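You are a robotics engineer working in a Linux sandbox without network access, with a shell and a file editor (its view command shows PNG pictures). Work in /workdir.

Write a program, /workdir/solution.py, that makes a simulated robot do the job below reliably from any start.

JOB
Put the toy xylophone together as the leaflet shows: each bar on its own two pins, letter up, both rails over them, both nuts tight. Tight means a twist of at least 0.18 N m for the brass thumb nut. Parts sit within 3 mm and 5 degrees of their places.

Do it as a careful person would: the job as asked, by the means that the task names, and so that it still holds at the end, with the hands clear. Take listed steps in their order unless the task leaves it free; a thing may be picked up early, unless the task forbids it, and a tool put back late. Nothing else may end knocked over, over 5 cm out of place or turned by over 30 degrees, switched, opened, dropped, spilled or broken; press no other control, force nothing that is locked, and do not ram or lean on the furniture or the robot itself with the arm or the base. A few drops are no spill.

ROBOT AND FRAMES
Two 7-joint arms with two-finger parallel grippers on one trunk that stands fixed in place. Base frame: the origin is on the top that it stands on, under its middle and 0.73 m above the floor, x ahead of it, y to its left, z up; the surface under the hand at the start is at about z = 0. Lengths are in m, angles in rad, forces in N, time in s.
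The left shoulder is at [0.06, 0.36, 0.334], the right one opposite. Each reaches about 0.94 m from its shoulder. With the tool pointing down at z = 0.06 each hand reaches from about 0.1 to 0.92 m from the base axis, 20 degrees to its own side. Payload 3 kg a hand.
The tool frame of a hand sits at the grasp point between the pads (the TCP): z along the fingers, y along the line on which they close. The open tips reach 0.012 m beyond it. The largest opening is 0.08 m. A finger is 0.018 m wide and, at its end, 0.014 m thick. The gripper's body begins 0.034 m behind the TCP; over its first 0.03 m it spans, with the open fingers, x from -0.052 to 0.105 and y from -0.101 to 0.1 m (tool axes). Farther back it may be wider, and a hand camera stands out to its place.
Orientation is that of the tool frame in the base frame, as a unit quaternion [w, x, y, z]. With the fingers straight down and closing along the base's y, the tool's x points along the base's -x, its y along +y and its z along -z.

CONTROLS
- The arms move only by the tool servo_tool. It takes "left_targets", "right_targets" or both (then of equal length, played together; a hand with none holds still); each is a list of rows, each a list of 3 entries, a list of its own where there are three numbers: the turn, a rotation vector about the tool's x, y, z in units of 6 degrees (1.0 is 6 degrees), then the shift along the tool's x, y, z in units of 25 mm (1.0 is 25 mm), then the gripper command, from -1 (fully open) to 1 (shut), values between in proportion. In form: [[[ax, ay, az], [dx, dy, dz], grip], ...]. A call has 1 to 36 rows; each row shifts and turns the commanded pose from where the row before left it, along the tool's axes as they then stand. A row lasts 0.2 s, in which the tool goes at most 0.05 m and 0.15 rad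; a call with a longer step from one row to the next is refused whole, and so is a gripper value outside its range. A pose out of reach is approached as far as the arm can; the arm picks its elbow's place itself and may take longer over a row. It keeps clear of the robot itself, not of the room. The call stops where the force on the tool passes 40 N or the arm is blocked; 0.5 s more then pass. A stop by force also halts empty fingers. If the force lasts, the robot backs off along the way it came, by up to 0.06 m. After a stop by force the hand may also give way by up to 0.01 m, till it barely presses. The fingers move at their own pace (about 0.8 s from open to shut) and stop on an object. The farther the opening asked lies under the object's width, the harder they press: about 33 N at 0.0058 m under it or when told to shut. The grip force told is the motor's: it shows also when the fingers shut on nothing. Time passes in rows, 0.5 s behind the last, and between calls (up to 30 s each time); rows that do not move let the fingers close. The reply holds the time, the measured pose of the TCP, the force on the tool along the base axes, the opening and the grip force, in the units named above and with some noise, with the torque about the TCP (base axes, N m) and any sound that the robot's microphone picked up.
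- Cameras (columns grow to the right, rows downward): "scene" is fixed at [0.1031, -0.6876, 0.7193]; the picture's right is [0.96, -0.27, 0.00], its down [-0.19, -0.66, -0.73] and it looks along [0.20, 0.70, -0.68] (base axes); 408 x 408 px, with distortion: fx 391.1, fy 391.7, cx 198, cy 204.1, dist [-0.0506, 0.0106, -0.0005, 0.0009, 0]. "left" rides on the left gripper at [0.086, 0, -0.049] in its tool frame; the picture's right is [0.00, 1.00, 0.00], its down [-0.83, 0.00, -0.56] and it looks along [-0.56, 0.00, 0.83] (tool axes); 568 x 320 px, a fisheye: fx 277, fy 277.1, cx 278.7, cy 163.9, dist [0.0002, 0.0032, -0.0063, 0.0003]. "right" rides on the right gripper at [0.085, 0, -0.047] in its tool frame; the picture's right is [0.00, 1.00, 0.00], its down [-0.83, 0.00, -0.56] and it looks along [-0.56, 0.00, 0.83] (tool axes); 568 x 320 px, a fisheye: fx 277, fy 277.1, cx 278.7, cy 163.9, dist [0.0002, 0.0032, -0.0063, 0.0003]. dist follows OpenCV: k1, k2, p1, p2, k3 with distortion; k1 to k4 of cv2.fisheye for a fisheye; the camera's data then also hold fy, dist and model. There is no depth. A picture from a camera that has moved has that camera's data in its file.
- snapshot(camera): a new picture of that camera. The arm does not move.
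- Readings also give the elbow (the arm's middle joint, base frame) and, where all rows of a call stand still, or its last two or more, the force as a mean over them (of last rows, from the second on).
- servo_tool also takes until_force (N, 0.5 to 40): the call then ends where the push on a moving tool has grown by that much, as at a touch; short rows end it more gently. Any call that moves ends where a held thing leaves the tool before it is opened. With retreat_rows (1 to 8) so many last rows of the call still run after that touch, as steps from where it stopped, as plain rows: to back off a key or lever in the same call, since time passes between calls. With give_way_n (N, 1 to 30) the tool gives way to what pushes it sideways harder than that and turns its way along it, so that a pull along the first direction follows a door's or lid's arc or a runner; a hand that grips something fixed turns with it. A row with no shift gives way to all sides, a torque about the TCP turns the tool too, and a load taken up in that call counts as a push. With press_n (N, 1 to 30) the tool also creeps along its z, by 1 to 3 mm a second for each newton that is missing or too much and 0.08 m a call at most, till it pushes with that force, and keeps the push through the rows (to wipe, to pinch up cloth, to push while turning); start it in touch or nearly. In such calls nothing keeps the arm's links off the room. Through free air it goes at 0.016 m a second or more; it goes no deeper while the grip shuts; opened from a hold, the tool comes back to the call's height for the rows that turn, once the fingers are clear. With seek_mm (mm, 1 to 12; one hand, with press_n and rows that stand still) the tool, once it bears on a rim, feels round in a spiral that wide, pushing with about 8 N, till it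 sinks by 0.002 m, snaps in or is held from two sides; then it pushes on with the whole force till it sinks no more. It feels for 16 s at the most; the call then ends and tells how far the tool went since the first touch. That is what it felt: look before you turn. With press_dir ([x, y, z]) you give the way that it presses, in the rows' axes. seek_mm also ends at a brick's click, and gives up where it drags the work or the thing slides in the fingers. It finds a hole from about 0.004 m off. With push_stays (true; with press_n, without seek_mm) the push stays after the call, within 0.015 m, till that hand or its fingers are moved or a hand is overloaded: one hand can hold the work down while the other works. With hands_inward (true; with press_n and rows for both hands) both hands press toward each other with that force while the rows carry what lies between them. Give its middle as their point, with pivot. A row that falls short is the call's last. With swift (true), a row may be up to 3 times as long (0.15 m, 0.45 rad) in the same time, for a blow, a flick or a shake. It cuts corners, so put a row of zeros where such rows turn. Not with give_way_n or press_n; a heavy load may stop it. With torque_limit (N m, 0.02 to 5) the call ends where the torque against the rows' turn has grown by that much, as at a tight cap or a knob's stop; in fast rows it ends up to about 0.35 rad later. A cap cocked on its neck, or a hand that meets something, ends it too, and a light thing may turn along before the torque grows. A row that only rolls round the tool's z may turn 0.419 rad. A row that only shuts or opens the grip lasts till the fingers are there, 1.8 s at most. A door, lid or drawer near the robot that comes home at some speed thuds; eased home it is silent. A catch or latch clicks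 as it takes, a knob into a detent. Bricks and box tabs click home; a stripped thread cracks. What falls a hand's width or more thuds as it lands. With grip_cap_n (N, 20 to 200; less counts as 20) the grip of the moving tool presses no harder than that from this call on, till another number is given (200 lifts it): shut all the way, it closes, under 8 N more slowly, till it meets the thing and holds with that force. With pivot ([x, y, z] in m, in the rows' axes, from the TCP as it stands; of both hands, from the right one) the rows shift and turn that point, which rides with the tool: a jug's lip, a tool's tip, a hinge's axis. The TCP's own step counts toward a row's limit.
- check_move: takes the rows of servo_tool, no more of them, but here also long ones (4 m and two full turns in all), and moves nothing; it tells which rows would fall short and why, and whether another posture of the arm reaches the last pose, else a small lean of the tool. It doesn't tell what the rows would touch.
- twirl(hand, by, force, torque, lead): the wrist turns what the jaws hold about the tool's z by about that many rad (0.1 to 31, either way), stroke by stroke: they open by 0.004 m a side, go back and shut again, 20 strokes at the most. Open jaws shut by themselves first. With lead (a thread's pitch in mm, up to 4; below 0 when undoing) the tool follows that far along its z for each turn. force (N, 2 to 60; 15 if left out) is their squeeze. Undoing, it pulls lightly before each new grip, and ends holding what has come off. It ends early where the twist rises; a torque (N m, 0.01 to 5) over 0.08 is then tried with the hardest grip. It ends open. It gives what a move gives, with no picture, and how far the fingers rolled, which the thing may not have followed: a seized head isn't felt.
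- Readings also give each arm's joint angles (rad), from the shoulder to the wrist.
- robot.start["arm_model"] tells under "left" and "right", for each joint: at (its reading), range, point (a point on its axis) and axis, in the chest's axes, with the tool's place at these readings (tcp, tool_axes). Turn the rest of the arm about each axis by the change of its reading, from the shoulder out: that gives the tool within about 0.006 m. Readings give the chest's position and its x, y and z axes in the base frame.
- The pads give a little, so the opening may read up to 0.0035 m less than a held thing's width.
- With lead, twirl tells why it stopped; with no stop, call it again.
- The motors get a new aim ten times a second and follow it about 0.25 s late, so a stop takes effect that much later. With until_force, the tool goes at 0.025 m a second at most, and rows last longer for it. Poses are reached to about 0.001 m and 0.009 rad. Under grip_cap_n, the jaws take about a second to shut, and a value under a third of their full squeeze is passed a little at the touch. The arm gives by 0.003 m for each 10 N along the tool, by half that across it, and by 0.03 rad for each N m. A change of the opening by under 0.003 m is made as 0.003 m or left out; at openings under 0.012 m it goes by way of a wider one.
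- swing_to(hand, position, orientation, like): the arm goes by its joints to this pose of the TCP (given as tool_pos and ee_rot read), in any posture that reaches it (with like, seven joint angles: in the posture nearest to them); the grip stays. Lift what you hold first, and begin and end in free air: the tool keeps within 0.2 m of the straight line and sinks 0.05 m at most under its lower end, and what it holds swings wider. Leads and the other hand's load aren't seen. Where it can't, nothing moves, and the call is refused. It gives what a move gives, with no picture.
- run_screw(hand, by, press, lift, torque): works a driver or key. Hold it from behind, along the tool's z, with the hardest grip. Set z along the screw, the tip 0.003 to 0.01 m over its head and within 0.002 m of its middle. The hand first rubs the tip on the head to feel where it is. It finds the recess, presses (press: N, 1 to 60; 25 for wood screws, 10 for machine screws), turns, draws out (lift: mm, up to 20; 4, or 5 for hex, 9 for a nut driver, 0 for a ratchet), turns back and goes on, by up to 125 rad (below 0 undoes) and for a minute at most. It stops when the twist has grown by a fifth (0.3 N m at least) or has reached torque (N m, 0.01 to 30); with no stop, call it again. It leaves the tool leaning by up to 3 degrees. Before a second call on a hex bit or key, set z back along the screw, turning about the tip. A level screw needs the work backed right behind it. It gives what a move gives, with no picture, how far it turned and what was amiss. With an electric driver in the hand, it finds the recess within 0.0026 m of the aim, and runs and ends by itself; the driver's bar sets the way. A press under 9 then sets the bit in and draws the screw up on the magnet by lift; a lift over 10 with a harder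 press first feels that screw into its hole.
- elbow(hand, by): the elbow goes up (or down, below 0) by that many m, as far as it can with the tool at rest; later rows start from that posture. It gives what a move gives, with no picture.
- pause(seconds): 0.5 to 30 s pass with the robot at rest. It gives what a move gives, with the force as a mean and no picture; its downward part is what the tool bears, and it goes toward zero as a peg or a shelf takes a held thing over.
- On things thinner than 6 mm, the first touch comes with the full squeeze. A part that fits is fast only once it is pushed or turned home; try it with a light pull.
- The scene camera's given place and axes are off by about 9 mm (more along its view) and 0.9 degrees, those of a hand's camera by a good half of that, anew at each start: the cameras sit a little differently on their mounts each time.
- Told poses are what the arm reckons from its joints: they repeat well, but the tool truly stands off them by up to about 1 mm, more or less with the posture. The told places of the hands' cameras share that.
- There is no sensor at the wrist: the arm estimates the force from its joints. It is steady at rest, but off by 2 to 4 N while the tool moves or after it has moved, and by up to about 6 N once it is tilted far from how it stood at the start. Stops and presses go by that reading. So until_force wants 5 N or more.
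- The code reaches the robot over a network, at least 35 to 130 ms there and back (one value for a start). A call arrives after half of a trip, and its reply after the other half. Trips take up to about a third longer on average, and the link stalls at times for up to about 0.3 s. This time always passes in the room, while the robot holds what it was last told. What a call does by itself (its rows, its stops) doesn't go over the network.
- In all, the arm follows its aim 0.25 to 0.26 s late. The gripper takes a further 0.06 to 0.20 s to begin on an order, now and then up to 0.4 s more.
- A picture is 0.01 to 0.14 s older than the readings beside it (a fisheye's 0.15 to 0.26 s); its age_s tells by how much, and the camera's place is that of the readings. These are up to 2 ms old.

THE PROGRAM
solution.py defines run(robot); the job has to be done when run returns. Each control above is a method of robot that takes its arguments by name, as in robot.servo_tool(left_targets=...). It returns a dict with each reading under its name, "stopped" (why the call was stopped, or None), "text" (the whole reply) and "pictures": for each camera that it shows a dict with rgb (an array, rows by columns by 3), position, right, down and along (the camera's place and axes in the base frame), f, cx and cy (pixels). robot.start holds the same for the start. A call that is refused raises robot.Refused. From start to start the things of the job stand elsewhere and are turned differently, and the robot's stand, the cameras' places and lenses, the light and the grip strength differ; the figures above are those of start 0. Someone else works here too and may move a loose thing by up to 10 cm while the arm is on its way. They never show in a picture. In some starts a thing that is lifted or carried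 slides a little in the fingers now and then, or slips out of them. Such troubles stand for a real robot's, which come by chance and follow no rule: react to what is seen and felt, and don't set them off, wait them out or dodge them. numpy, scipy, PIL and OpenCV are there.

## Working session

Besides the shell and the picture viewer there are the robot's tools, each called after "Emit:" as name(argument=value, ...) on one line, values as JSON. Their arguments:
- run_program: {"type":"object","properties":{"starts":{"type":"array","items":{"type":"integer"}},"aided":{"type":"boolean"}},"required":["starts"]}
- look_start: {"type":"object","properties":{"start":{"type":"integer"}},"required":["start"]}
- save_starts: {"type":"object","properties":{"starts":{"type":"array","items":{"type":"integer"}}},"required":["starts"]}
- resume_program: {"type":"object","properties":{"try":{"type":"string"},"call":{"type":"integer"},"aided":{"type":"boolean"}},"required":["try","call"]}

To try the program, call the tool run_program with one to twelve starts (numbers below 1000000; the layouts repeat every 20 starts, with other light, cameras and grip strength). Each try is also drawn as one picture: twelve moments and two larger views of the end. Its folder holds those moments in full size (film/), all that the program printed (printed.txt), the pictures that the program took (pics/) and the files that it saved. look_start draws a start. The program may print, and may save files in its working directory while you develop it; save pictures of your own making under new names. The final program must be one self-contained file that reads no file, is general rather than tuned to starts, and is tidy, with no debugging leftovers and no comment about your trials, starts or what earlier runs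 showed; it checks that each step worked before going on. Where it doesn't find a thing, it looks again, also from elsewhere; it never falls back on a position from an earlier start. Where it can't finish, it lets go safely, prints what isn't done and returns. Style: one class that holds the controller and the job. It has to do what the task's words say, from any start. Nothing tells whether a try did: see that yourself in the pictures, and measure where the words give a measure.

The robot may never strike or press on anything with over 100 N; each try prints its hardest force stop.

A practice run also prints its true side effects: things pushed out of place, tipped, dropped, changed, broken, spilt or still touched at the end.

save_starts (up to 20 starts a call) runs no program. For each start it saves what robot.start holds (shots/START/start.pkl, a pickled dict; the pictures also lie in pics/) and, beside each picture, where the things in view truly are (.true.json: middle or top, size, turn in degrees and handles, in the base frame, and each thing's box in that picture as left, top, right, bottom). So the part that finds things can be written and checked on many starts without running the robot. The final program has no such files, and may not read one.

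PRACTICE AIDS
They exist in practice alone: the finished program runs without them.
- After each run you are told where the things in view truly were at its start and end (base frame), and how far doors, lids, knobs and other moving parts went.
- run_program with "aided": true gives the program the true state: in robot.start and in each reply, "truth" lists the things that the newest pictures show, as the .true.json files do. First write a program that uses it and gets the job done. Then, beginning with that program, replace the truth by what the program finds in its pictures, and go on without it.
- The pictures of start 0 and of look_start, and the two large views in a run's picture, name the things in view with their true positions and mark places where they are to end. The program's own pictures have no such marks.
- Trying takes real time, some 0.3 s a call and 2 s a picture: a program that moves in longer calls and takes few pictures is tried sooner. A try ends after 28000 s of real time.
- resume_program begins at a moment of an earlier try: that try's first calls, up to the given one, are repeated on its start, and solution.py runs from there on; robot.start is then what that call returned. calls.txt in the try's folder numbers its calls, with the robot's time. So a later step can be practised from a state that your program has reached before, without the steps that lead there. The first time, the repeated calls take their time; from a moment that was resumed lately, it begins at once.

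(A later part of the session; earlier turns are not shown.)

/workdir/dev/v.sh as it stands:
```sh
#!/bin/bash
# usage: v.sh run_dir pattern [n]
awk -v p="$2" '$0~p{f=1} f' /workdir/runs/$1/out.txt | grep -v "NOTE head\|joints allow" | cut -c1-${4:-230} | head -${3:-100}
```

```bash
cd /workdir/dev && for s in 5 15 11; do echo == $s; grep -n "ROLL\|STOP\|UNFIN\|>tighten\|NOTE\|REFUSED" ../runs/020_start$s/out.txt | grep -v "NOTE head\|joints allow" | grep -v "torque grew" | cut -c1-200 | head -70; done
```

```text
== 5
598:  >tighten thumb nut t=690.9 n=514
604:     ROLL 3.6 {'press_n': 8, 'torque_limit': 0.2} went 28 [260.8  14.   76.1] F [0.1, -1.2, 0.6] grip 38.0 q [-0.5  0.9  1.3  2.6 -1.4  0.9  0.4]
608:     ROLL 0.8 {'press_n': 8, 'torque_limit': 0.28} went 46 [260.7  14.1  75.9] F [-3.7, 1.5, 4.8] grip 38.0 q [-0.5  0.9  1.3  2.6 -1.4  0.9 -0.4]
613:     ROLL 3.6 {'press_n': 8, 'torque_limit': 0.2} went 25 [262.3  14.3  76.3] F [-0.2, -2.6, -1.0] grip 37.6 q [-0.5  0.9  1.3  2.6 -1.3  0.8  0.4]
617:     ROLL 0.8 {'press_n': 8, 'torque_limit': 0.28} went 46 [262.4  14.5  76.1] F [-3.5, 1.8, 5.4] grip 38.6 q [-0.5  0.9  1.3  2.6 -1.4  0.9 -0.4]
621:     ROLL 3.6 {'press_n': 8, 'torque_limit': 0.2} went 206 [264.1  15.7  75.2] F [-1.5, 6.0, 12.3] grip 38.3 q [-0.5  1.   1.3  2.6 -1.4  0.9 -2.7]
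626:     ROLL 3.6 {'press_n': 8, 'torque_limit': 0.2} went 80 [263.6  14.4  75.1] F [-0.8, 1.2, 0.2] grip 38.3 q [-0.4  0.8  1.3  2.6 -1.3  0.7 -0.6]
630:     ROLL 0.8 {'press_n': 8, 'torque_limit': 0.28} went 46 [264.3  13.8  75.8] F [-1.5, 2.6, 6.9] grip 38.3 q [-0.5  0.8  1.3  2.6 -1.3  0.8 -1.4]
635:     ROLL 3.6 {'press_n': 8, 'torque_limit': 0.2} went 140 [264.9  14.2  75.9] F [-0.9, 0.7, -1.0] grip 37.4 q [-0.4  0.8  1.3  2.6 -1.3  0.8 -1.6]
639:     ROLL 0.8 {'press_n': 8, 'torque_limit': 0.28} went 46 [264.9  13.3  75.3] F [0.5, 1.8, 8.2] grip 38.2 q [-0.5  0.8  1.3  2.6 -1.3  0.8 -2.4]
644:     ROLL 3.6 {'press_n': 8, 'torque_limit': 0.2} went 64 [264.9  13.   75.6] F [-2.2, -1.1, 0.4] grip 37.7 q [-0.3  0.6  1.2  2.6 -1.1  0.6 -0.4]
648:     ROLL 0.8 {'press_n': 8, 'torque_limit': 0.28} went 46 [265.   12.8  75.2] F [-4.0, 6.1, 11.1] grip 38.4 q [-0.4  0.7  1.2  2.6 -1.2  0.7 -1.1]
653:     ROLL 3.6 {'press_n': 8, 'torque_limit': 0.2} went 131 [266.1  13.2  76. ] F [-1.1, -0.1, 1.7] grip 37.9 q [-0.4  0.7  1.2  2.6 -1.2  0.7 -1.4]
657:     ROLL 0.8 {'press_n': 8, 'torque_limit': 0.28} went 46 [266.1  13.1  75.7] F [-0.8, 6.5, 5.3] grip 37.8 q [-0.4  0.8  1.3  2.6 -1.3  0.8 -2.2]
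662:     ROLL 3.6 {'press_n': 8, 'torque_limit': 0.2} went 9 [267.   12.   76.4] F [-1.6, -2.2, -0.7] grip 37.3 q [-0.1  0.4  1.   2.6 -0.8  0.4  0.4]
666:     ROLL 0.8 {'press_n': 8, 'torque_limit': 0.28} went 46 [267.   11.9  75.9] F [-4.0, 3.1, 7.2] grip 37.7 q [-0.2  0.5  1.1  2.6 -1.   0.5 -0.3]
671:     ROLL 3.6 {'press_n': 8, 'torque_limit': 0.2} went 164 [268.1  13.6  75.5] F [-2.2, -0.6, 0.7] grip 38.0 q [-0.4  0.7  1.2  2.6 -1.2  0.7 -1.9]
675:     ROLL 0.8 {'press_n': 8, 'torque_limit': 0.28} went 46 [269.8  12.6  76.3] F [1.0, 2.9, 4.9] grip 38.3 q [-0.4  0.8  1.3  2.6 -1.3  0.7 -2.7]
679:     ROLL 3.6 {'press_n': 8, 'torque_limit': 0.2} went 206 [271.4  13.5  75.6] F [-1.9, 4.7, 5.7] grip 38.2 q [-0.4  0.7  1.2  2.6 -1.2  0.7 -2.8]
684:     ROLL 3.6 {'press_n': 8, 'torque_limit': 0.2} went 16 [272.2  11.7  76.3] F [-1.4, -1.4, -1.6] grip 37.8 q [ 0.1  0.3  0.8  2.7 -0.7  0.4  0.2]
688:     ROLL 0.8 {'press_n': 8, 'torque_limit': 0.28} went 46 [271.7  11.5  75.9] F [-3.1, 1.3, 5.0] grip 38.1 q [-0.1  0.4  1.   2.6 -0.8  0.4 -0.5]
696:  >tighten thumb nut t=891.5 n=655
702:     ROLL 3.6 {'press_n': 8, 'torque_limit': 0.2} went 24 [273.6  12.5  76.4] F [-0.5, -3.1, 0.8] grip 38.0 q [-0.4  0.7  1.2  2.6 -1.2  0.7  0.4]
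706:     ROLL 0.8 {'press_n': 8, 'torque_limit': 0.28} went 46 [273.   12.5  76.1] F [-3.4, 3.3, 10.2] grip 37.8 q [-0.4  0.7  1.2  2.6 -1.2  0.7 -0.4]
711:     ROLL 3.6 {'press_n': 8, 'torque_limit': 0.2} went 19 [275.3  13.6  76.2] F [-3.1, 0.0, -0.6] grip 38.0 q [-0.4  0.6  1.2  2.6 -1.1  0.6  0.5]
715:     ROLL 0.8 {'press_n': 8, 'torque_limit': 0.28} went 46 [275.1  13.7  75.8] F [-2.7, 2.1, 10.6] grip 37.9 q [-0.4  0.7  1.2  2.6 -1.2  0.7 -0.3]
720:     ROLL 3.6 {'press_n': 8, 'torque_limit': 0.2} went 21 [276.6  13.5  76. ] F [-1.5, 0.1, -1.5] grip 38.0 q [-0.3  0.6  1.2  2.6 -1.1  0.6  0.4]
724:     ROLL 0.8 {'press_n': 8, 'torque_limit': 0.28} went 46 [276.3  14.7  75.7] F [-4.4, 1.5, 9.0] grip 37.7 q [-0.4  0.7  1.2  2.6 -1.2  0.7 -0.3]
729:     ROLL 3.6 {'press_n': 8, 'torque_limit': 0.2} went 54 [277.6  15.8  76.4] F [-1.4, -1.3, -2.2] grip 37.9 q [-0.4  0.6  1.2  2.6 -1.1  0.6 -0.1]
733:     ROLL 0.8 {'press_n': 8, 'torque_limit': 0.28} went 46 [278.6  16.2  76.1] F [-4.6, 2.9, 10.1] grip 37.5 q [-0.4  0.7  1.2  2.6 -1.2  0.7 -0.9]
738:     ROLL 3.6 {'press_n': 8, 'torque_limit': 0.2} went 14 [279.7  15.   76.5] F [-3.3, 0.1, -3.2] grip 37.5 q [-0.3  0.5  1.1  2.6 -1.   0.5  0.5]
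742:     ROLL 0.8 {'press_n': 8, 'torque_limit': 0.28} went 46 [279.9  16.   76.3] F [-6.4, 1.7, 9.9] grip 37.8 q [-0.4  0.6  1.2  2.6 -1.1  0.6 -0.2]
746:     STOP servo_tool stopped in row 32 (left hand): the force on the tool passed its limit at 40 N (the readings are from after the
747:     ROLL 3.6 {'press_n': 8, 'torque_limit': 0.2} went 170 [280.9  17.   75.5] F [-2.6, -1.9, -1.3] grip 38.3 q [-0.5  0.8  1.3  2.6 -1.3  0.8 -2. ]
752:     ROLL 3.6 {'press_n': 8, 'torque_limit': 0.2} went 18 [282.3  15.6  76.1] F [-2.0, 1.1, -1.9] grip 38.3 q [-0.2  0.4  1.   2.6 -0.9  0.5  0.3]
756:     ROLL 0.8 {'press_n': 8, 'torque_limit': 0.28} went 46 [282.6  15.7  76.5] F [-5.2, -0.5, 9.2] grip 37.6 q [-0.3  0.5  1.1  2.6 -1.   0.5 -0.4]
761:     ROLL 3.6 {'press_n': 8, 'torque_limit': 0.2} went 95 [283.   16.8  77. ] F [-1.3, 0.9, -0.4] grip 38.0 q [-0.3  0.5  1.1  2.6 -1.1  0.6 -0.8]
766:     ROLL 0.8 {'press_n': 8, 'torque_limit': 0.28} went 5 [284.8  16.9  75.6] F [-1.3, -2.5, -1.8] grip 37.7 q [-0.3  0.5  1.1  2.6 -1.1  0.6 -0.9]
771:     ROLL 0.8 {'press_n': 8, 'torque_limit': 0.28} went 17 [285.   15.   75.4] F [0.2, -3.7, -0.6] grip 38.1 q [-0.3  0.6  1.1  2.6 -1.1  0.6 -1.1]
848:  >tighten thumb nut t=1076.7 n=809
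854:     ROLL 3.6 {'press_n': 8, 'torque_limit': 0.2} went 29 [357.1  12.3  75.9] F [1.2, -0.2, -0.4] grip 37.6 q [-0.9 -0.9  1.9  2.4  1.3  0.9  0.3]
858:     ROLL 0.8 {'press_n': 8, 'torque_limit': 0.28} went 46 [358.1  11.6  75.8] F [-0.5, -3.6, 4.4] grip 38.7 q [-0.9 -0.8  1.9  2.4  1.2  0.8 -0.5]
862:     ROLL 3.6 {'press_n': 8, 'torque_limit': 0.2} went 206 [355.5  12.8  74.8] F [-5.2, -2.6, 5.3] grip 38.5 q [-1.2 -0.5  2.2  2.5  0.9  0.5 -2.6]
867:     ROLL 3.6 {'press_n': 8, 'torque_limit': 0.2} went 41 [359.1  13.1  75.4] F [-1.6, 0.7, -0.1] grip 37.8 q [-1.  -0.8  1.9  2.4  1.2  0.8 -0.1]
871:     ROLL 0.8 {'press_n': 8, 'torque_limit': 0.28} went 46 [357.8  12.3  75.9] F [-6.9, -3.8, 8.8] grip 38.0 q [-1.  -0.7  2.   2.4  1.1  0.7 -0.8]
876:     ROLL 3.6 {'press_n': 8, 'torque_limit': 0.2} went 78 [357.9  13.2  76.2] F [0.8, 0.1, -0.5] grip 37.6 q [-1.  -0.7  2.   2.4  1.2  0.7 -0.5]
880:     ROLL 0.8 {'press_n': 8, 'torque_limit': 0.28} went 46 [357.1  12.4  75.8] F [-4.9, -2.6, 6.5] grip 37.9 q [-1.1 -0.6  2.1  2.4  1.1  0.6 -1.3]
885:     ROLL 3.6 {'press_n': 8, 'torque_limit': 0.2} went 126 [357.2  12.8  75.6] F [-0.2, -1.5, 0.8] grip 38.0 q [-1.1 -0.6  2.1  2.4  1.   0.6 -1.3]
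889:     ROLL 0.8 {'press_n': 8, 'torque_limit': 0.28} went 46 [357.4  14.4  76.2] F [-6.9, -1.9, 10.8] grip 38.2 q [-1.2 -0.5  2.2  2.5  0.9  0.5 -2.1]
894:     ROLL 3.6 {'press_n': 8, 'torque_limit': 0.2} went 29 [359.4  15.6  75.4] F [-1.7, -0.9, -2.2] grip 38.1 q [-1.  -0.8  1.9  2.4  1.2  0.8  0.2]
898:     ROLL 0.8 {'press_n': 8, 'torque_limit': 0.28} went 46 [358.8  14.4  75.9] F [-3.2, -5.0, 9.9] grip 37.8 q [-1.  -0.7  2.   2.4  1.1  0.7 -0.6]
903:     ROLL 3.6 {'press_n': 8, 'torque_limit': 0.2} went 30 [359.6  16.1  75.5] F [-2.4, -0.9, -1.0] grip 37.6 q [-1.  -0.8  1.9  2.4  1.2  0.8  0.3]
907:     ROLL 0.8 {'press_n': 8, 'torque_limit': 0.28} went 46 [359.3  15.4  76.4] F [-3.2, -1.6, 6.8] grip 37.9 q [-1.  -0.7  2.   2.4  1.1  0.7 -0.5]
912:     ROLL 3.6 {'press_n': 8, 'torque_limit': 0.2} went 27 [359.1  17.6  75.7] F [-1.0, -2.0, -0.7] grip 38.1 q [-1.  -0.8  1.9  2.4  1.2  0.8  0.3]
916:     ROLL 0.8 {'press_n': 8, 'torque_limit': 0.28} went 46 [359.1  15.8  75.4] F [-3.1, -7.8, 10.5] grip 37.8 q [-1.  -0.7  2.   2.4  1.1  0.7 -0.4]
921:     ROLL 3.6 {'press_n': 8, 'torque_limit': 0.2} went 14 [358.8  18.8  76.2] F [-0.9, 0.7, -0.5] grip 38.3 q [-0.9 -0.8  1.9  2.4  1.2  0.8  0.6]
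925:     ROLL 0.8 {'press_n': 8, 'torque_limit': 0.28} went 46 [359.2  17.   75.9] F [-0.9, -2.4, 7.5] grip 38.0 q [-1.  -0.7  2.   2.4  1.2  0.7 -0.2]
930:     ROLL 3.6 {'press_n': 8, 'torque_limit': 0.2} went 16 [358.8  18.8  76. ] F [-0.4, -1.5, -2.4] grip 37.5 q [-1.  -0.8  1.9  2.4  1.2  0.8  0.5]
934:     ROLL 0.8 {'press_n': 8, 'torque_limit': 0.28} went 46 [358.   17.8  75.8] F [-5.0, -3.0, 10.4] grip 38.0 q [-1.  -0.7  2.   2.4  1.2  0.7 -0.2]
939:     ROLL 3.6 {'press_n': 8, 'torque_limit': 0.2} went 59 [358.3  18.2  76.1] F [-0.7, 0.0, -1.2] grip 38.0 q [-1.  -0.7  2.   2.4  1.2  0.7 -0.2]
947:  >tighten thumb nut t=1257.6 n=950
953:     ROLL 3.6 {'press_n': 8, 'torque_limit': 0.2} went 141 [356.5  17.4  75.5] F [-2.3, 0.9, 1.1] grip 37.3 q [-1.1 -0.6  2.1  2.5  1.1  0.6 -1.6]
957:     ROLL 0.8 {'press_n': 8, 'torque_limit': 0.28} went 46 [357.4  18.6  76.2] F [-5.2, 3.3, 11.9] grip 37.7 q [-1.2 -0.5  2.1  2.5  0.9  0.6 -2.3]
961:     ROLL 3.6 {'press_n': 8, 'torque_limit': 0.2} went 206 [358.4  20.8  75.3] F [-7.2, 1.5, 7.6] grip 38.2 q [-1.3 -0.5  2.2  2.5  0.8  0.5 -2.7]
966:     ROLL 3.6 {'press_n': 8, 'torque_limit': 0.2} went 101 [361.1  20.   75.2] F [-2.6, -3.7, 0.3] grip 37.5 q [-1.  -0.7  2.   2.4  1.1  0.7 -1.1]
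970:     ROLL 0.8 {'press_n': 8, 'torque_limit': 0.28} went 46 [361.6  20.8  76. ] F [-6.4, 0.7, 10.4] grip 38.6 q [-1.1 -0.6  2.1  2.5  1.   0.6 -1.8]
975:     ROLL 3.6 {'press_n': 8, 'torque_limit': 0.2} went 10 [363.5  21.9  76. ] F [-1.5, -0.9, -1.9] grip 38.0 q [-0.9 -0.9  1.9  2.4  1.3  0.9  0.5]
979:     ROLL 0.8 {'press_n': 8, 'torque_limit': 0.28} went 46 [363.7  20.9  75.8] F [-2.5, -1.3, 8.2] grip 38.1 q [-1.  -0.8  2.   2.4  1.2  0.8 -0.3]
984:     ROLL 3.6 {'press_n': 8, 'torque_limit': 0.2} went 9 [363.1  22.1  75.5] F [0.2, -1.2, 0.1] grip 37.6 q [-0.9 -0.9  1.9  2.4  1.3  0.9  0.7]
988:     ROLL 0.8 {'press_n': 8, 'torque_limit': 0.28} went 46 [364.3  21.   75.1] F [0.7, -4.7, 5.6] grip 37.6 q [-1.  -0.8  2.   2.4  1.2  0.8 -0.1]
== 15
530:     STOP servo_tool stopped in row 9 (left hand): the force on the tool changed by as much as was asked; the commanded pose now li
584:     STOP servo_tool stopped in row 9 (left hand): the force on the tool changed by as much as was asked; the commanded pose now li
638:     STOP servo_tool stopped in row 9 (left hand): the force on the tool changed by as much as was asked; the commanded pose now li
710:  >tighten thumb nut t=866.1 n=646
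716:     ROLL 3.6 {'press_n': 8, 'torque_limit': 0.2} went 132 [330.7  -9.   75.3] F [0.9, 0.2, 1.3] grip 29.9 q [-0.5  0.9  1.3  2.5 -1.3  0.9 -0.1]
720:     ROLL 0.8 {'press_n': 8, 'torque_limit': 0.28} went 46 [330.9  -9.1  76.1] F [3.6, -1.2, 7.1] grip 29.9 q [-0.5  0.8  1.2  2.5 -1.2  0.8  0.7]
724:     ROLL 3.6 {'press_n': 8, 'torque_limit': 0.2} went 206 [332.2  -7.9  74.7] F [5.6, 0.6, 7.5] grip 30.0 q [-0.3  0.6  1.1  2.5 -1.1  0.6  1.1]
729:     ROLL 3.6 {'press_n': 8, 'torque_limit': 0.2} went 20 [330.4  -9.3  75.9] F [0.5, -0.1, 0.3] grip 30.3 q [-0.5  0.9  1.3  2.5 -1.3  0.9 -1.9]
734:     ROLL 0.8 {'press_n': 8, 'torque_limit': 0.28} went 15 [330.3  -9.1  75.8] F [1.7, -2.3, -0.2] grip 29.9 q [-0.5  0.9  1.3  2.5 -1.3  0.9 -1.7]
739:     ROLL 0.8 {'press_n': 8, 'torque_limit': 0.28} went 24 [330.1  -8.9  75.8] F [2.2, -0.1, -0.3] grip 29.5 q [-0.5  0.8  1.2  2.5 -1.3  0.8 -1.3]
781:  >tighten thumb nut t=957.4 n=705
787:     ROLL 3.6 {'press_n': 8, 'torque_limit': 0.2} went 7 [331.3  -9.4  76.2] F [-0.5, -0.5, 0.7] grip 30.3 q [-0.6  1.1  1.3  2.5 -1.4  1.  -2.2]
791:     ROLL 0.8 {'press_n': 8, 'torque_limit': 0.28} went 46 [331.3  -9.2  76. ] F [-0.6, -1.6, 10.4] grip 30.1 q [-0.5  1.   1.3  2.5 -1.4  1.  -1.5]
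796:     ROLL 3.6 {'press_n': 8, 'torque_limit': 0.2} went 9 [330.7 -10.   75.7] F [2.4, -0.5, 0.6] grip 30.1 q [-0.5  1.   1.3  2.5 -1.4  1.  -2.3]
800:     ROLL 0.8 {'press_n': 8, 'torque_limit': 0.28} went 46 [331.6  -9.7  75.3] F [0.2, -4.1, 8.6] grip 29.8 q [-0.5  1.   1.3  2.5 -1.4  0.9 -1.5]
805:     ROLL 3.6 {'press_n': 8, 'torque_limit': 0.2} went 6 [331.8 -10.4  76.2] F [0.9, -0.8, -0.2] grip 30.3 q [-0.5  1.   1.3  2.5 -1.4  1.  -2.3]
809:     ROLL 0.8 {'press_n': 8, 'torque_limit': 0.28} went 46 [331.8 -10.1  76.2] F [-0.7, -1.5, 7.9] grip 29.7 q [-0.5  0.9  1.3  2.5 -1.3  0.9 -1.5]
813:     ROLL 3.6 {'press_n': 8, 'torque_limit': 0.2} went 207 [333.6 -10.   75.2] F [4.7, 0.6, 6.2] grip 29.8 q [-0.2  0.5  1.   2.5 -0.9  0.5  1. ]
817:     ROLL 3.6 {'press_n': 8, 'torque_limit': 0.2} went 206 [333.6 -10.5  75.3] F [2.2, -0.2, 7.9] grip 29.9 q [-0.1  0.4  0.9  2.5 -0.8  0.5  1.1]
822:     ROLL 3.6 {'press_n': 8, 'torque_limit': 0.2} went 15 [332.3 -12.   75.9] F [1.3, -2.0, -0.4] grip 29.7 q [-0.5  0.8  1.2  2.5 -1.2  0.8 -1.9]
826:     ROLL 0.8 {'press_n': 8, 'torque_limit': 0.28} went 46 [332.1 -11.3  75.7] F [-1.2, -0.5, 4.6] grip 29.7 q [-0.4  0.7  1.1  2.5 -1.1  0.7 -1.1]
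830:     ROLL 3.6 {'press_n': 8, 'torque_limit': 0.2} went 206 [334.  -10.7  75.3] F [1.6, 2.1, 11.5] grip 29.4 q [ 0.   0.4  0.8  2.5 -0.7  0.4  0.9]
835:     ROLL 3.6 {'press_n': 8, 'torque_limit': 0.2} went 55 [333.8 -12.2  76.1] F [0.4, -0.4, -0.4] grip 29.9 q [-0.3  0.6  1.1  2.5 -1.1  0.6 -1.2]
839:     ROLL 0.8 {'press_n': 8, 'torque_limit': 0.28} went 46 [332.6 -11.2  75.8] F [0.7, -2.5, 6.6] grip 30.4 q [-0.2  0.5  1.   2.5 -0.9  0.5 -0.5]
844:     ROLL 3.6 {'press_n': 8, 'torque_limit': 0.2} went 153 [333.2 -11.8  75. ] F [2.9, -0.3, -0.9] grip 29.7 q [-0.   0.4  0.8  2.5 -0.7  0.4  0.1]
848:     ROLL 0.8 {'press_n': 8, 'torque_limit': 0.28} went 46 [333.7 -12.2  76.2] F [1.0, -0.5, 8.7] grip 30.0 q [ 0.1  0.3  0.7  2.6 -0.6  0.4  0.8]
853:     ROLL 3.6 {'press_n': 8, 'torque_limit': 0.2} went 68 [332.8 -12.1  75.3] F [0.6, -2.1, 0.0] grip 29.8 q [-0.2  0.5  1.   2.5 -0.9  0.5 -1. ]
858:     ROLL 0.8 {'press_n': 8, 'torque_limit': 0.28} went 26 [333.  -11.9  76.1] F [2.0, 0.7, 0.7] grip 29.8 q [-0.1  0.4  0.9  2.5 -0.8  0.5 -0.6]
862:     ROLL 0.8 {'press_n': 8, 'torque_limit': 0.28} went 46 [333.4 -12.1  77. ] F [2.7, -0.4, 7.9] grip 29.8 q [ 0.   0.4  0.8  2.5 -0.7  0.4  0.1]
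867:     ROLL 3.6 {'press_n': 8, 'torque_limit': 0.2} went 35 [333.3 -13.3  75.6] F [0.4, -0.8, 1.2] grip 30.3 q [-0.3  0.5  1.   2.5 -1.   0.6 -1.6]
871:     ROLL 0.8 {'press_n': 8, 'torque_limit': 0.28} went 45 [333.5 -13.2  76.7] F [-1.5, -4.6, 11.2] grip 30.0 q [-0.2  0.4  0.9  2.5 -0.8  0.5 -0.9]
879:  >tighten thumb nut t=1145.4 n=841
884:     ROLL 3.6 {'press_n': 8, 'torque_limit': 0.2} went 206 [335.1 -14.   75.7] F [2.7, -2.4, 8.6] grip 30.3 q [-0.2  0.5  1.   2.5 -0.9  0.5  1. ]
889:     ROLL 3.6 {'press_n': 8, 'torque_limit': 0.2} went 187 [335.2 -13.7  75.3] F [1.5, -1.5, 1.3] grip 30.0 q [-0.1  0.4  0.9  2.5 -0.8  0.5  0.8]
894:     ROLL 0.8 {'press_n': 8, 'torque_limit': 0.28} went 1 [335.4 -13.7  75.9] F [0.6, -2.1, 0.5] grip 30.0 q [-0.2  0.5  0.9  2.5 -0.9  0.5  0.4]
899:     ROLL 0.8 {'press_n': 8, 'torque_limit': 0.28} went 3 [334.9 -14.1  76.5] F [2.0, -0.7, 0.2] grip 30.0 q [-0.2  0.5  0.9  2.5 -0.9  0.5  0.4]
976:  >tighten thumb nut t=1243.6 n=912
981:     ROLL 3.6 {'press_n': 8, 'torque_limit': 0.2} went 206 [321.8  54.3  75.3] F [-3.8, -2.0, 7.9] grip 30.4 q [-1.  -0.5  2.1  2.6  1.   0.5 -2.6]
986:     ROLL 3.6 {'press_n': 8, 'torque_limit': 0.2} went 26 [322.3  55.4  75.6] F [0.7, -0.9, 0.1] grip 29.5 q [-0.8 -0.8  1.9  2.6  1.3  0.8  0.2]
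990:     ROLL 0.8 {'press_n': 8, 'torque_limit': 0.28} went 45 [321.7  55.6  75.4] F [-2.1, -0.5, 10.4] grip 30.0 q [-0.8 -0.7  1.9  2.6  1.3  0.7 -0.6]
995:     ROLL 3.6 {'press_n': 8, 'torque_limit': 0.2} went 4 [321.   56.5  76.4] F [0.2, -0.6, 0.6] grip 29.8 q [-0.8 -0.9  1.8  2.6  1.3  0.8  0.8]
999:     ROLL 0.8 {'press_n': 8, 'torque_limit': 0.28} went 46 [321.1  56.3  76.2] F [0.6, -2.7, 9.7] grip 30.1 q [-0.8 -0.8  1.9  2.6  1.3  0.8 -0. ]
1003:     ROLL 3.6 {'press_n': 8, 'torque_limit': 0.2} went 206 [319.1  57.   76.2] F [-3.2, -0.4, 9.3] grip 30.0 q [-1.1 -0.4  2.1  2.7  0.8  0.4 -2.5]
1008:     ROLL 3.6 {'press_n': 8, 'torque_limit': 0.2} went 28 [319.6  57.5  76.2] F [1.3, -1.2, -0.2] grip 29.8 q [-0.8 -0.7  1.9  2.6  1.2  0.7  0.1]
1012:     ROLL 0.8 {'press_n': 8, 'torque_limit': 0.28} went 46 [319.3  58.4  75.9] F [-1.4, 0.0, 7.8] grip 30.4 q [-0.9 -0.6  1.9  2.6  1.2  0.6 -0.6]
1017:     ROLL 3.6 {'press_n': 8, 'torque_limit': 0.2} went 102 [318.7  59.   76.2] F [0.8, -1.9, 0.8] grip 29.7 q [-0.9 -0.6  2.   2.6  1.1  0.6 -0.9]
1021:     ROLL 0.8 {'press_n': 8, 'torque_limit': 0.28} went 46 [318.6  58.9  76. ] F [-1.8, 2.6, 11.0] grip 29.6 q [-1.  -0.4  2.1  2.6  1.   0.5 -1.6]
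1025:     ROLL 3.6 {'press_n': 8, 'torque_limit': 0.2} went 206 [318.6  59.5  75.5] F [-0.5, 0.9, 9.0] grip 29.9 q [-1.2 -0.3  2.2  2.7  0.7  0.4 -2.6]
1029:     ROLL 3.6 {'press_n': 8, 'torque_limit': 0.2} went 206 [318.   60.4  76. ] F [0.3, 0.6, 4.1] grip 30.1 q [-1.3 -0.3  2.3  2.7  0.7  0.3 -2.7]
1033:     ROLL 3.6 {'press_n': 8, 'torque_limit': 0.2} went 206 [317.8  61.1  76.1] F [-0.8, 0.8, 9.0] grip 29.9 q [-1.3 -0.3  2.3  2.7  0.7  0.3 -2.7]
1038:     ROLL 3.6 {'press_n': 8, 'torque_limit': 0.2} went 9 [317.7  61.3  76.4] F [0.8, -1.3, 0.9] grip 29.8 q [-0.8 -0.7  1.9  2.6  1.2  0.7  0.3]
1042:     ROLL 0.8 {'press_n': 8, 'torque_limit': 0.28} went 46 [317.7  61.1  75.9] F [1.2, -3.6, 6.3] grip 30.1 q [-0.9 -0.6  1.9  2.6  1.2  0.6 -0.4]
1047:     ROLL 3.6 {'press_n': 8, 'torque_limit': 0.2} went 15 [317.1  62.2  75.6] F [1.3, -2.1, 1.7] grip 30.0 q [-0.8 -0.7  1.9  2.6  1.3  0.7  0.5]
1051:     ROLL 0.8 {'press_n': 8, 'torque_limit': 0.28} went 46 [317.   62.1  76.8] F [2.4, -3.0, 7.6] grip 29.7 q [-0.8 -0.6  1.9  2.6  1.2  0.6 -0.2]
1056:     ROLL 3.6 {'press_n': 8, 'torque_limit': 0.2} went 27 [316.6  62.7  76.4] F [0.7, 0.1, 0.5] grip 29.9 q [-0.8 -0.7  1.9  2.6  1.2  0.7  0.3]
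1060:     ROLL 0.8 {'press_n': 8, 'torque_limit': 0.28} went 46 [316.   63.6  76.2] F [-0.9, 0.2, 7.0] grip 30.3 q [-0.9 -0.6  1.9  2.6  1.1  0.6 -0.4]
1065:     ROLL 3.6 {'press_n': 8, 'torque_limit': 0.2} went 10 [315.7  64.5  76.3] F [-0.6, -0.9, 0.8] grip 29.8 q [-0.8 -0.7  1.9  2.6  1.3  0.7  0.6]
1073:  >tighten thumb nut t=1448.9 n=1055
1078:     ROLL 3.6 {'press_n': 8, 'torque_limit': 0.2} went 206 [314.5  64.4  75.5] F [-5.6, -1.7, 10.2] grip 29.8 q [-1.  -0.5  2.   2.7  1.   0.5 -2.6]
1083:     ROLL 3.6 {'press_n': 8, 'torque_limit': 0.2} went 85 [314.9  65.3  75.4] F [-0.2, -1.1, 0.9] grip 29.9 q [-0.8 -0.7  1.9  2.6  1.3  0.7 -0.8]
1087:     ROLL 0.8 {'press_n': 8, 'torque_limit': 0.28} went 46 [314.6  65.2  75.2] F [-1.7, 0.3, 7.9] grip 29.9 q [-0.9 -0.6  1.9  2.6  1.2  0.6 -1.5]
1092:     ROLL 3.6 {'press_n': 8, 'torque_limit': 0.2} went 57 [315.  66.  76.] F [0.3, 0.0, 1.2] grip 30.0 q [-0.8 -0.7  1.9  2.6  1.3  0.7 -0.2]
1096:     ROLL 0.8 {'press_n': 8, 'torque_limit': 0.28} went 46 [314.   66.4  75.8] F [-1.0, 1.5, 6.8] grip 30.0 q [-0.8 -0.6  1.9  2.6  1.2  0.6 -1. ]
1101:     ROLL 3.6 {'press_n': 8, 'torque_limit': 0.2} went 175 [313.9  65.6  75.9] F [2.1, 0.2, 0.6] grip 30.3 q [-1.  -0.4  2.   2.7  1.   0.5 -2.1]
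1106:     ROLL 0.8 {'press_n': 8, 'torque_limit': 0.28} went 5 [312.9  65.4  75.5] F [-0.6, -0.8, 2.2] grip 29.7 q [-1.  -0.4  2.   2.7  1.   0.5 -2. ]
1111:     ROLL 0.8 {'press_n': 8, 'torque_limit': 0.28} went 5 [312.1  65.7  76.4] F [-0.9, 1.0, 1.7] grip 30.5 q [-1.  -0.4  2.   2.7  1.   0.4 -2. ]
== 11
549:  >tighten thumb nut t=715.4 n=532
554:     ROLL 3.6 {'press_n': 8, 'torque_limit': 0.2} went 206 [224.5  -5.8  75.4] F [2.0, 1.0, 10.7] grip 23.5 q [-0.4  0.8  1.3  2.6 -1.3  0.8  1.2]
559:     ROLL 3.6 {'press_n': 8, 'torque_limit': 0.2} went 124 [224.8  -6.1  74.9] F [1.3, 0.6, 1.3] grip 22.6 q [-0.4  0.8  1.3  2.6 -1.3  0.8 -0.3]
563:     ROLL 0.8 {'press_n': 8, 'torque_limit': 0.28} went 46 [224.4  -6.3  75.8] F [-0.5, -2.1, 8.0] grip 23.3 q [-0.4  0.7  1.3  2.6 -1.3  0.7  0.5]
568:     ROLL 3.6 {'press_n': 8, 'torque_limit': 0.2} went 27 [224.2  -6.   76. ] F [1.3, -0.7, 1.0] grip 22.6 q [-0.4  0.9  1.3  2.6 -1.4  0.9 -1.9]
572:     ROLL 0.8 {'press_n': 8, 'torque_limit': 0.28} went 46 [224.2  -6.1  75.8] F [0.6, -3.4, 11.2] grip 22.7 q [-0.4  0.8  1.3  2.6 -1.3  0.8 -1.1]
577:     ROLL 3.6 {'press_n': 8, 'torque_limit': 0.2} went 177 [224.8  -6.4  75.3] F [1.2, -0.9, 0.6] grip 23.2 q [-0.2  0.5  1.2  2.7 -1.1  0.5  0.5]
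581:     ROLL 0.8 {'press_n': 8, 'torque_limit': 0.28} went 46 [225.4  -5.9  74.3] F [-0.6, -0.8, 4.3] grip 23.0 q [-0.1  0.4  1.1  2.7 -1.   0.5  1.1]
585:     ROLL 3.6 {'press_n': 8, 'torque_limit': 0.2} went 206 [225.2  -6.   74.3] F [-2.5, -3.0, 10.1] grip 23.4 q [-0.   0.3  1.   2.7 -0.8  0.4  1.1]
589:     ROLL 3.6 {'press_n': 8, 'torque_limit': 0.2} went 206 [225.5  -6.1  74.1] F [-0.8, -1.3, 7.5] grip 23.4 q [ 0.1  0.3  0.9  2.7 -0.7  0.3  1.1]
594:     ROLL 3.6 {'press_n': 8, 'torque_limit': 0.2} went 122 [225.6  -6.7  73.6] F [-0.4, -2.7, 2.2] grip 23.0 q [-0.1  0.4  1.1  2.7 -1.   0.4 -0.1]
598:     ROLL 0.8 {'press_n': 8, 'torque_limit': 0.28} went 46 [226.1  -6.   75.7] F [-1.1, -3.7, 8.6] grip 22.7 q [ 0.   0.3  0.9  2.7 -0.8  0.4  0.5]
602:     ROLL 3.6 {'press_n': 8, 'torque_limit': 0.2} went 206 [226.4  -6.   74.3] F [-1.9, -4.1, 5.0] grip 23.4 q [ 0.2  0.2  0.8  2.7 -0.6  0.3  1.1]
606:     ROLL 3.6 {'press_n': 8, 'torque_limit': 0.2} went 206 [227.   -6.8  73.3] F [-1.0, -3.7, 9.2] grip 23.2 q [ 0.3  0.2  0.7  2.7 -0.5  0.3  1.1]
610:     ROLL 3.6 {'press_n': 8, 'torque_limit': 0.2} went 206 [227.   -6.6  76.1] F [-3.5, -3.0, 5.0] grip 23.5 q [ 0.4  0.2  0.7  2.7 -0.4  0.3  1.1]
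614:     ROLL 3.6 {'press_n': 8, 'torque_limit': 0.2} went 206 [228.   -7.2  74. ] F [-1.8, -3.2, 8.0] grip 23.0 q [ 0.5  0.2  0.6  2.7 -0.4  0.3  1.2]
619:     ROLL 3.6 {'press_n': 8, 'torque_limit': 0.2} went 116 [228.6  -7.4  75.2] F [-1.2, 0.0, 1.5] grip 22.8 q [ 0.1  0.3  0.8  2.7 -0.6  0.3 -0.2]
624:     ROLL 0.8 {'press_n': 8, 'torque_limit': 0.28} went 25 [228.7  -8.4  75.3] F [-0.2, 0.1, 1.0] grip 23.4 q [ 0.2  0.2  0.8  2.7 -0.6  0.3  0.1]
629:     ROLL 0.8 {'press_n': 8, 'torque_limit': 0.28} went 2 [228.7  -8.9  75.7] F [1.3, -1.0, 0.3] grip 23.2 q [ 0.3  0.2  0.7  2.7 -0.5  0.3  0.2]
700:     STOP servo_tool stopped in row 4 (right hand): the force on the tool changed by as much as was asked; the commanded pose now l
702:     STOP servo_tool stopped in row 5 (right hand): it sank and bears again, or is held from two sides; the commanded pose is now t
703:     NOTE the right tool went since the first touch [-0.0004, -0.0017, -0.0062]
711:  >tighten thumb nut t=1024.3 n=720
716:     ROLL 3.6 {'press_n': 8, 'torque_limit': 0.2} went 206 [228.7 -77.4  75. ] F [-4.5, -2.3, 10.4] grip 22.7 q [-0.3 -0.9  1.8  2.8  1.5  0.9  1.1]
720:     ROLL 3.6 {'press_n': 8, 'torque_limit': 0.2} went 206 [229.7 -76.5  75.2] F [-3.0, 1.7, 7.4] grip 22.7 q [-0.4 -0.9  1.8  2.8  1.5  0.9  1.2]
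725:     ROLL 3.6 {'press_n': 8, 'torque_limit': 0.2} went 22 [230.9 -78.8  76. ] F [-0.5, -2.6, 0.9] grip 23.1 q [-0.4 -0.6  1.8  2.8  1.3  0.6 -2. ]
729:     ROLL 0.8 {'press_n': 8, 'torque_limit': 0.28} went 45 [230.5 -78.   75.7] F [-4.0, -7.3, 8.1] grip 22.7 q [-0.4 -0.7  1.8  2.8  1.4  0.7 -1.2]
734:     ROLL 3.6 {'press_n': 8, 'torque_limit': 0.2} went 76 [230.5 -78.4  74.1] F [-0.8, -2.3, 1.0] grip 22.8 q [-0.4 -0.7  1.8  2.8  1.4  0.7 -1.1]
738:     ROLL 0.8 {'press_n': 8, 'torque_limit': 0.28} went 45 [231.4 -77.5  75.9] F [-2.3, -2.8, 6.0] grip 23.1 q [-0.4 -0.7  1.8  2.8  1.4  0.7 -0.3]
743:     ROLL 3.6 {'press_n': 8, 'torque_limit': 0.2} went 65 [232.3 -78.   75.5] F [2.0, -0.9, 0.0] grip 22.5 q [-0.4 -0.6  1.8  2.8  1.3  0.6 -1.2]
747:     ROLL 0.8 {'press_n': 8, 'torque_limit': 0.28} went 46 [232.6 -77.2  76.4] F [-5.3, -2.5, 7.2] grip 22.9 q [-0.4 -0.7  1.8  2.8  1.3  0.7 -0.5]
751:     ROLL 3.6 {'press_n': 8, 'torque_limit': 0.2} went 206 [233.3 -77.3  74.8] F [-2.1, -4.0, 7.4] grip 22.8 q [-0.4 -0.8  1.8  2.8  1.4  0.8  1.2]
755:     ROLL 3.6 {'press_n': 8, 'torque_limit': 0.2} went 206 [233.3 -76.3  73.8] F [-0.1, -1.6, 7.7] grip 23.2 q [-0.4 -0.7  1.8  2.8  1.4  0.7  1.2]
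760:     ROLL 3.6 {'press_n': 8, 'torque_limit': 0.2} went 152 [234.  -76.3  72.2] F [0.7, -1.7, 0.8] grip 23.0 q [-0.5 -0.6  1.8  2.8  1.3  0.6  0.3]
764:     ROLL 0.8 {'press_n': 8, 'torque_limit': 0.28} went 46 [234.6 -77.3  74.7] F [-1.8, -2.9, 3.7] grip 23.2 q [-0.4 -0.7  1.8  2.8  1.3  0.7  1.1]
768:     ROLL 3.6 {'press_n': 8, 'torque_limit': 0.2} went 206 [233.8 -76.4  71.5] F [0.5, -1.7, 5.7] grip 23.0 q [-0.5 -0.7  1.8  2.8  1.4  0.7  1.2]
773:     ROLL 3.6 {'press_n': 8, 'torque_limit': 0.2} went 133 [235.3 -75.6  72.8] F [1.0, -2.8, 1.6] grip 23.0 q [-0.5 -0.5  1.9  2.8  1.2  0.5 -0. ]
777:     ROLL 0.8 {'press_n': 8, 'torque_limit': 0.28} went 46 [236.  -76.8  76.2] F [-0.6, -7.7, 7.6] grip 22.8 q [-0.5 -0.6  1.8  2.8  1.3  0.6  0.7]
781:     ROLL 3.6 {'press_n': 8, 'torque_limit': 0.2} went 206 [235.6 -74.5  73.6] F [-0.5, 0.2, 4.0] grip 22.7 q [-0.5 -0.6  1.8  2.8  1.3  0.6  1.2]
785:     ROLL 3.6 {'press_n': 8, 'torque_limit': 0.2} went 206 [236.3 -73.3  73.8] F [-3.5, 0.3, 7.9] grip 23.0 q [-0.5 -0.6  1.8  2.8  1.3  0.6  1.2]
790:     ROLL 3.6 {'press_n': 8, 'torque_limit': 0.2} went 53 [237.8 -73.7  73.6] F [-1.1, -1.7, -0.6] grip 23.0 q [-0.8 -0.2  2.   2.9  0.8  0.3 -1.2]
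795:     ROLL 0.8 {'press_n': 8, 'torque_limit': 0.28} went 40 [238.  -73.1  75.3] F [0.7, -0.7, -1.0] grip 23.2 q [-0.6 -0.3  1.9  2.8  1.   0.4 -0.6]
800:     ROLL 0.8 {'press_n': 8, 'torque_limit': 0.28} went 35 [239.3 -74.1  75.3] F [-0.7, 0.5, 0.8] grip 22.7 q [-0.6 -0.4  1.9  2.8  1.1  0.4 -0.1]
```

```bash
cd /workdir/dev && ./v.sh 020_start8 "put_on yellow" 60 220
```

```text
>put_on yellow bar t=186.7 n=135
  >pick yellow bar t=186.7 n=135
     travel left 1 [291.5 375.1 114.9] q [-1.4  0.2  1.5  2.8  2.6 -0.4  0.6] risk [1.] calls 4 cpu 0.6
      TRUTH [('frame', [0.275, 0.002, 0.035], 0, -93.0), ('nut', [0.479, 0.311, 0.017], 0, -45.0), ('nut', [0.504, -0.244, 0.011], 45, 160.0)]
     fit#63 v24 yellow bar 0.97 [291.2 374.8  19.6] r[0.1 0.4 0.1] d [-0.4  0.2  0.6] r[-0.   0.4 -0.1] 
     slide True [291.2 374.8  64.6] err [-0.1 -0.8 -0. ] [-0.11, 0.46, 0.16] F [-1.0, -0.3, 0.8] op 0.038 q [-0.8  0.3  1.   2.8  2.2 -0.3  1. ]
      TRUTH [('frame', [0.275, 0.002, 0.035], 0, -93.0), ('nut', [0.479, 0.311, 0.017], 0, -45.0), ('nut', [0.504, -0.244, 0.011], 45, 160.0)]
     fit#64 v25 yellow bar 0.87 [291.7 374.6  20.2] r[0.  0.1 0. ] d [ 0.5 -0.1  0.5] r[ 0.   0.1 -0. ] 
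     slide True [291.7 374.6  30.2] err [0.2 0.5 0.2] [-0.11, -0.46, -0.39] F [0.3, -1.9, 0.7] op 0.038 q [ 0.   0.3  0.2  2.8  2.1 -0.1  1.3]
     STOP servo_tool stopped in row 5 (left hand): the held thing left the tool; the commanded pose is now the measured one
     slide False [292.2 375.1 115. ] err [ -0.5  -0.1 -34.7] [0.34, -0.12, -0.11] F [1.0, -1.6, -0.6] op 0.0 q [-1.   0.3  1.2  2.8  2.3 -0.3  1. ]
     slide True [291.5 375.  115. ] err [-0.1 -0.3 -0.5] [0.11, -0.0, 0.0] F [2.0, -2.3, -1.2] op 0.031 q [-1.4  0.3  1.6  2.8  2.5 -0.5  0.7]
  <pick None
  >measure yellow bar t=211.8 n=153
     travel left None [291.4 374.7 114.5] q [-1.4  0.3  1.6  2.8  2.5 -0.5  0.7] risk [1.1] calls 0 cpu 0.5
     travel left None [291.4 374.7 114.5] q [-1.4  0.3  1.6  2.8  2.5 -0.5  0.7] risk [1.1] calls 0 cpu 0.5
     travel left None [291.4 374.7 114.5] q [-1.4  0.3  1.6  2.8  2.5 -0.5  0.7] risk [1.1] calls 0 cpu 0.5
     travel left None [291.4 374.7 114.5] q [-1.4  0.3  1.6  2.8  2.5 -0.5  0.7] risk [1.1] calls 0 cpu 0.5
  <measure False
  >locate yellow bar t=211.8 n=153
     travel left 0 [301.3 375.4 263.8] q [-1.1 -1.2  1.   2.8  0.6  1.6 -0.8] risk [0.3] calls 3 cpu 0.5
      TRUTH [('frame', [0.275, 0.002, 0.035], 0, -93.0), ('nut', [0.479, 0.311, 0.017], 0, -45.0), ('nut', [0.504, -0.244, 0.011], 45, 160.0)]
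     fit#65 v26 yellow bar 0.97 [291.6 371.6  20.8] r[-0.  -0.   0.2] d [-0.9 -0.9  0.3] r[-0.  -0.   0.2] 
    >measure yellow bar t=220.5 n=158
       travel left None [301.3 375.3 264. ] q [-1.1 -1.2  1.   2.8  0.6  1.6 -0.8] risk [0.3] calls 0 cpu 0.5
       travel left None [301.3 375.3 264. ] q [-1.1 -1.2  1.   2.8  0.6  1.6 -0.8] risk [0.3] calls 0 cpu 0.5
       travel left None [301.3 375.3 264. ] q [-1.1 -1.2  1.   2.8  0.6  1.6 -0.8] risk [0.3] calls 0 cpu 0.5
       travel left None [301.3 375.3 264. ] q [-1.1 -1.2  1.   2.8  0.6  1.6 -0.8] risk [0.3] calls 0 cpu 0.5
    <measure False
     travel left 0 [339.7 451.2 264.1] q [-1.4 -1.   1.1  2.7  0.6  1.5 -0.9] risk [0.1] calls 1 cpu 0.5
      TRUTH [('frame', [0.275, 0.002, 0.035], 0, -93.0), ('nut', [0.479, 0.311, 0.017], 0, -45.0), ('nut', [0.504, -0.244, 0.011], 45, 160.0)]
     fit#66 v27 yellow bar 0.92 [292.1 371.   19.1] r[-0.1 -0.   0.2] d [-0.4 -1.5 -1.4] r[-0.1 -0.   0.2] 
    >measure yellow bar t=226.0 n=161
       travel left None [339.7 450.9 264.2] q [-1.4 -1.   1.1  2.7  0.6  1.5 -0.9] risk [0.1] calls 0 cpu 0.5
       travel left None [339.7 450.9 264.2] q [-1.4 -1.   1.1  2.7  0.6  1.5 -0.9] risk [0.1] calls 0 cpu 0.5
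       travel left None [339.7 450.9 264.2] q [-1.4 -1.   1.1  2.7  0.6  1.5 -0.9] risk [0.1] calls 0 cpu 0.5
       travel left None [339.7 450.9 264.2] q [-1.4 -1.   1.1  2.7  0.6  1.5 -0.9] risk [0.1] calls 0 cpu 0.5
    <measure False
     travel left 0 [339.5 300.8 264. ] q [-1.  -1.1  1.1  2.7  0.7  1.7 -0.6] risk [0.1] calls 1 cpu 0.5
      TRUTH [('frame', [0.275, 0.002, 0.035], 0, -93.0), ('nut', [0.479, 0.311, 0.017], 0, -45.0), ('nut', [0.504, -0.244, 0.011], 45, 160.0)]
     fit#67 v28 yellow bar 0.94 [291.7 372.3  19. ] r[ 0.1 -0.   0.3] d [-0.8  2.3 -1.5] r[ 0.1 -0.   0.3] 
    >measure yellow bar t=231.4 n=164
       travel left None [339.6 300.7 264. ] q [-1.  -1.1  1.1  2.7  0.7  1.7 -0.6] risk [0.1] calls 0 cpu 0.5
       travel left None [339.6 300.7 264. ] q [-1.  -1.1  1.1  2.7  0.7  1.7 -0.6] risk [0.1] calls 0 cpu 0.5
       travel left None [339.6 300.7 264. ] q [-1.  -1.1  1.1  2.7  0.7  1.7 -0.6] risk [0.1] calls 0 cpu 0.5
       travel left None [339.6 300.7 264. ] q [-1.  -1.1  1.1  2.7  0.7  1.7 -0.6] risk [0.1] calls 0 cpu 0.5
    <measure False
     travel left 0 [469.6 250.8 264.4] q [-1.4 -1.   1.4  2.2  0.8  1.7 -0.5] risk [0.] calls 1 cpu 0.5
      TRUTH [('frame', [0.275, 0.002, 0.035], 0, -93.0), ('nut', [0.479, 0.311, 0.017], 0, -45.0), ('nut', [0.504, -0.244, 0.011], 45, 160.0)]
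     fit#68 v29 yellow bar 0.73 [290.7 372.9  17.9] r[0.  0.  0.2] d [-4.3  0.4 -2.6] r[0.  0.  0.2] 
    >measure yellow bar t=237.1 n=167
       travel left None [469.5 250.9 264.4] q [-1.4 -1.   1.4  2.2  0.8  1.6 -0.5] risk [0.] calls 0 cpu 0.5
       travel left None [469.5 250.9 264.4] q [-1.4 -1.   1.4  2.2  0.8  1.6 -0.5] risk [0.] calls 0 cpu 0.5
       travel left None [469.5 250.9 264.4] q [-1.4 -1.   1.4  2.2  0.8  1.6 -0.5] risk [0.] calls 0 cpu 0.5
       travel left None [469.5 250.9 264.4] q [-1.4 -1.   1.4  2.2  0.8  1.6 -0.5] risk [0.] calls 0 cpu 0.5
    <measure False
     travel left 0 [209.3 100.9 264.6] q [-0.3 -1.2  1.   2.7  1.   1.8  0.1] risk [0.1] calls 2 cpu 0.5
      TRUTH [('frame', [0.275, 0.002, 0.035], 0, -93.0), ('nut', [0.479, 0.311, 0.017], 0, -45.0), ('nut', [0.504, -0.244, 0.011], 45, 160.0)]
     travel left 0 [369.4  10.6 264.2] q [-0.9 -1.   1.4  2.2  1.   1.7  0.1] risk [0.] calls 2 cpu 0.5
      TRUTH [('frame', [0.275, 0.002, 0.035], 0, -93.0), ('nut', [0.479, 0.311, 0.017], 0, -45.0), ('nut', [0.504, -0.244, 0.011], 45, 160.0)]
```

```bash
cd /workdir/dev && grep -n "twirl" -r src_v2/*.py m[1-5].py e[1-5].py | cut -c1-260; grep -h "twirl" ../runs/0*/out.txt ../runs/0*/printed.txt 2>/dev/null | cut -c1-420 | head -50
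```

```text
m3.py:2:    job.call('twirl',hand=hand,**a); log('TWIRL',a,job.tool(hand)[:3,3]*1000,job.now['time'],job.now[hand+'_opening'],job.now[hand+'_wrist_force'],job.now[hand+'_wrist_torque'],job.posture(hand))
m5.py:25:        job.call('twirl',hand=hand,by=0.9,force=force); job.jaws[hand]=0.1; state(job,hand,f'after {force}')
 STOP twirl the grip shut on nothing
 STOP twirl the jaws are shut, and hold nothing
 STOP twirl the jaws are shut, and hold nothing
 STOP twirl the jaws are shut, and hold nothing
 STOP twirl the twist at the wrist rose to the torque asked for
 STOP twirl the twist at the wrist rose to the torque asked for
 STOP twirl the grip shut on nothing
 STOP twirl it turns too hard, or the strokes slip, at about 0.35 N m
 STOP twirl it turns too hard, or the strokes slip, at about 0.37 N m
```

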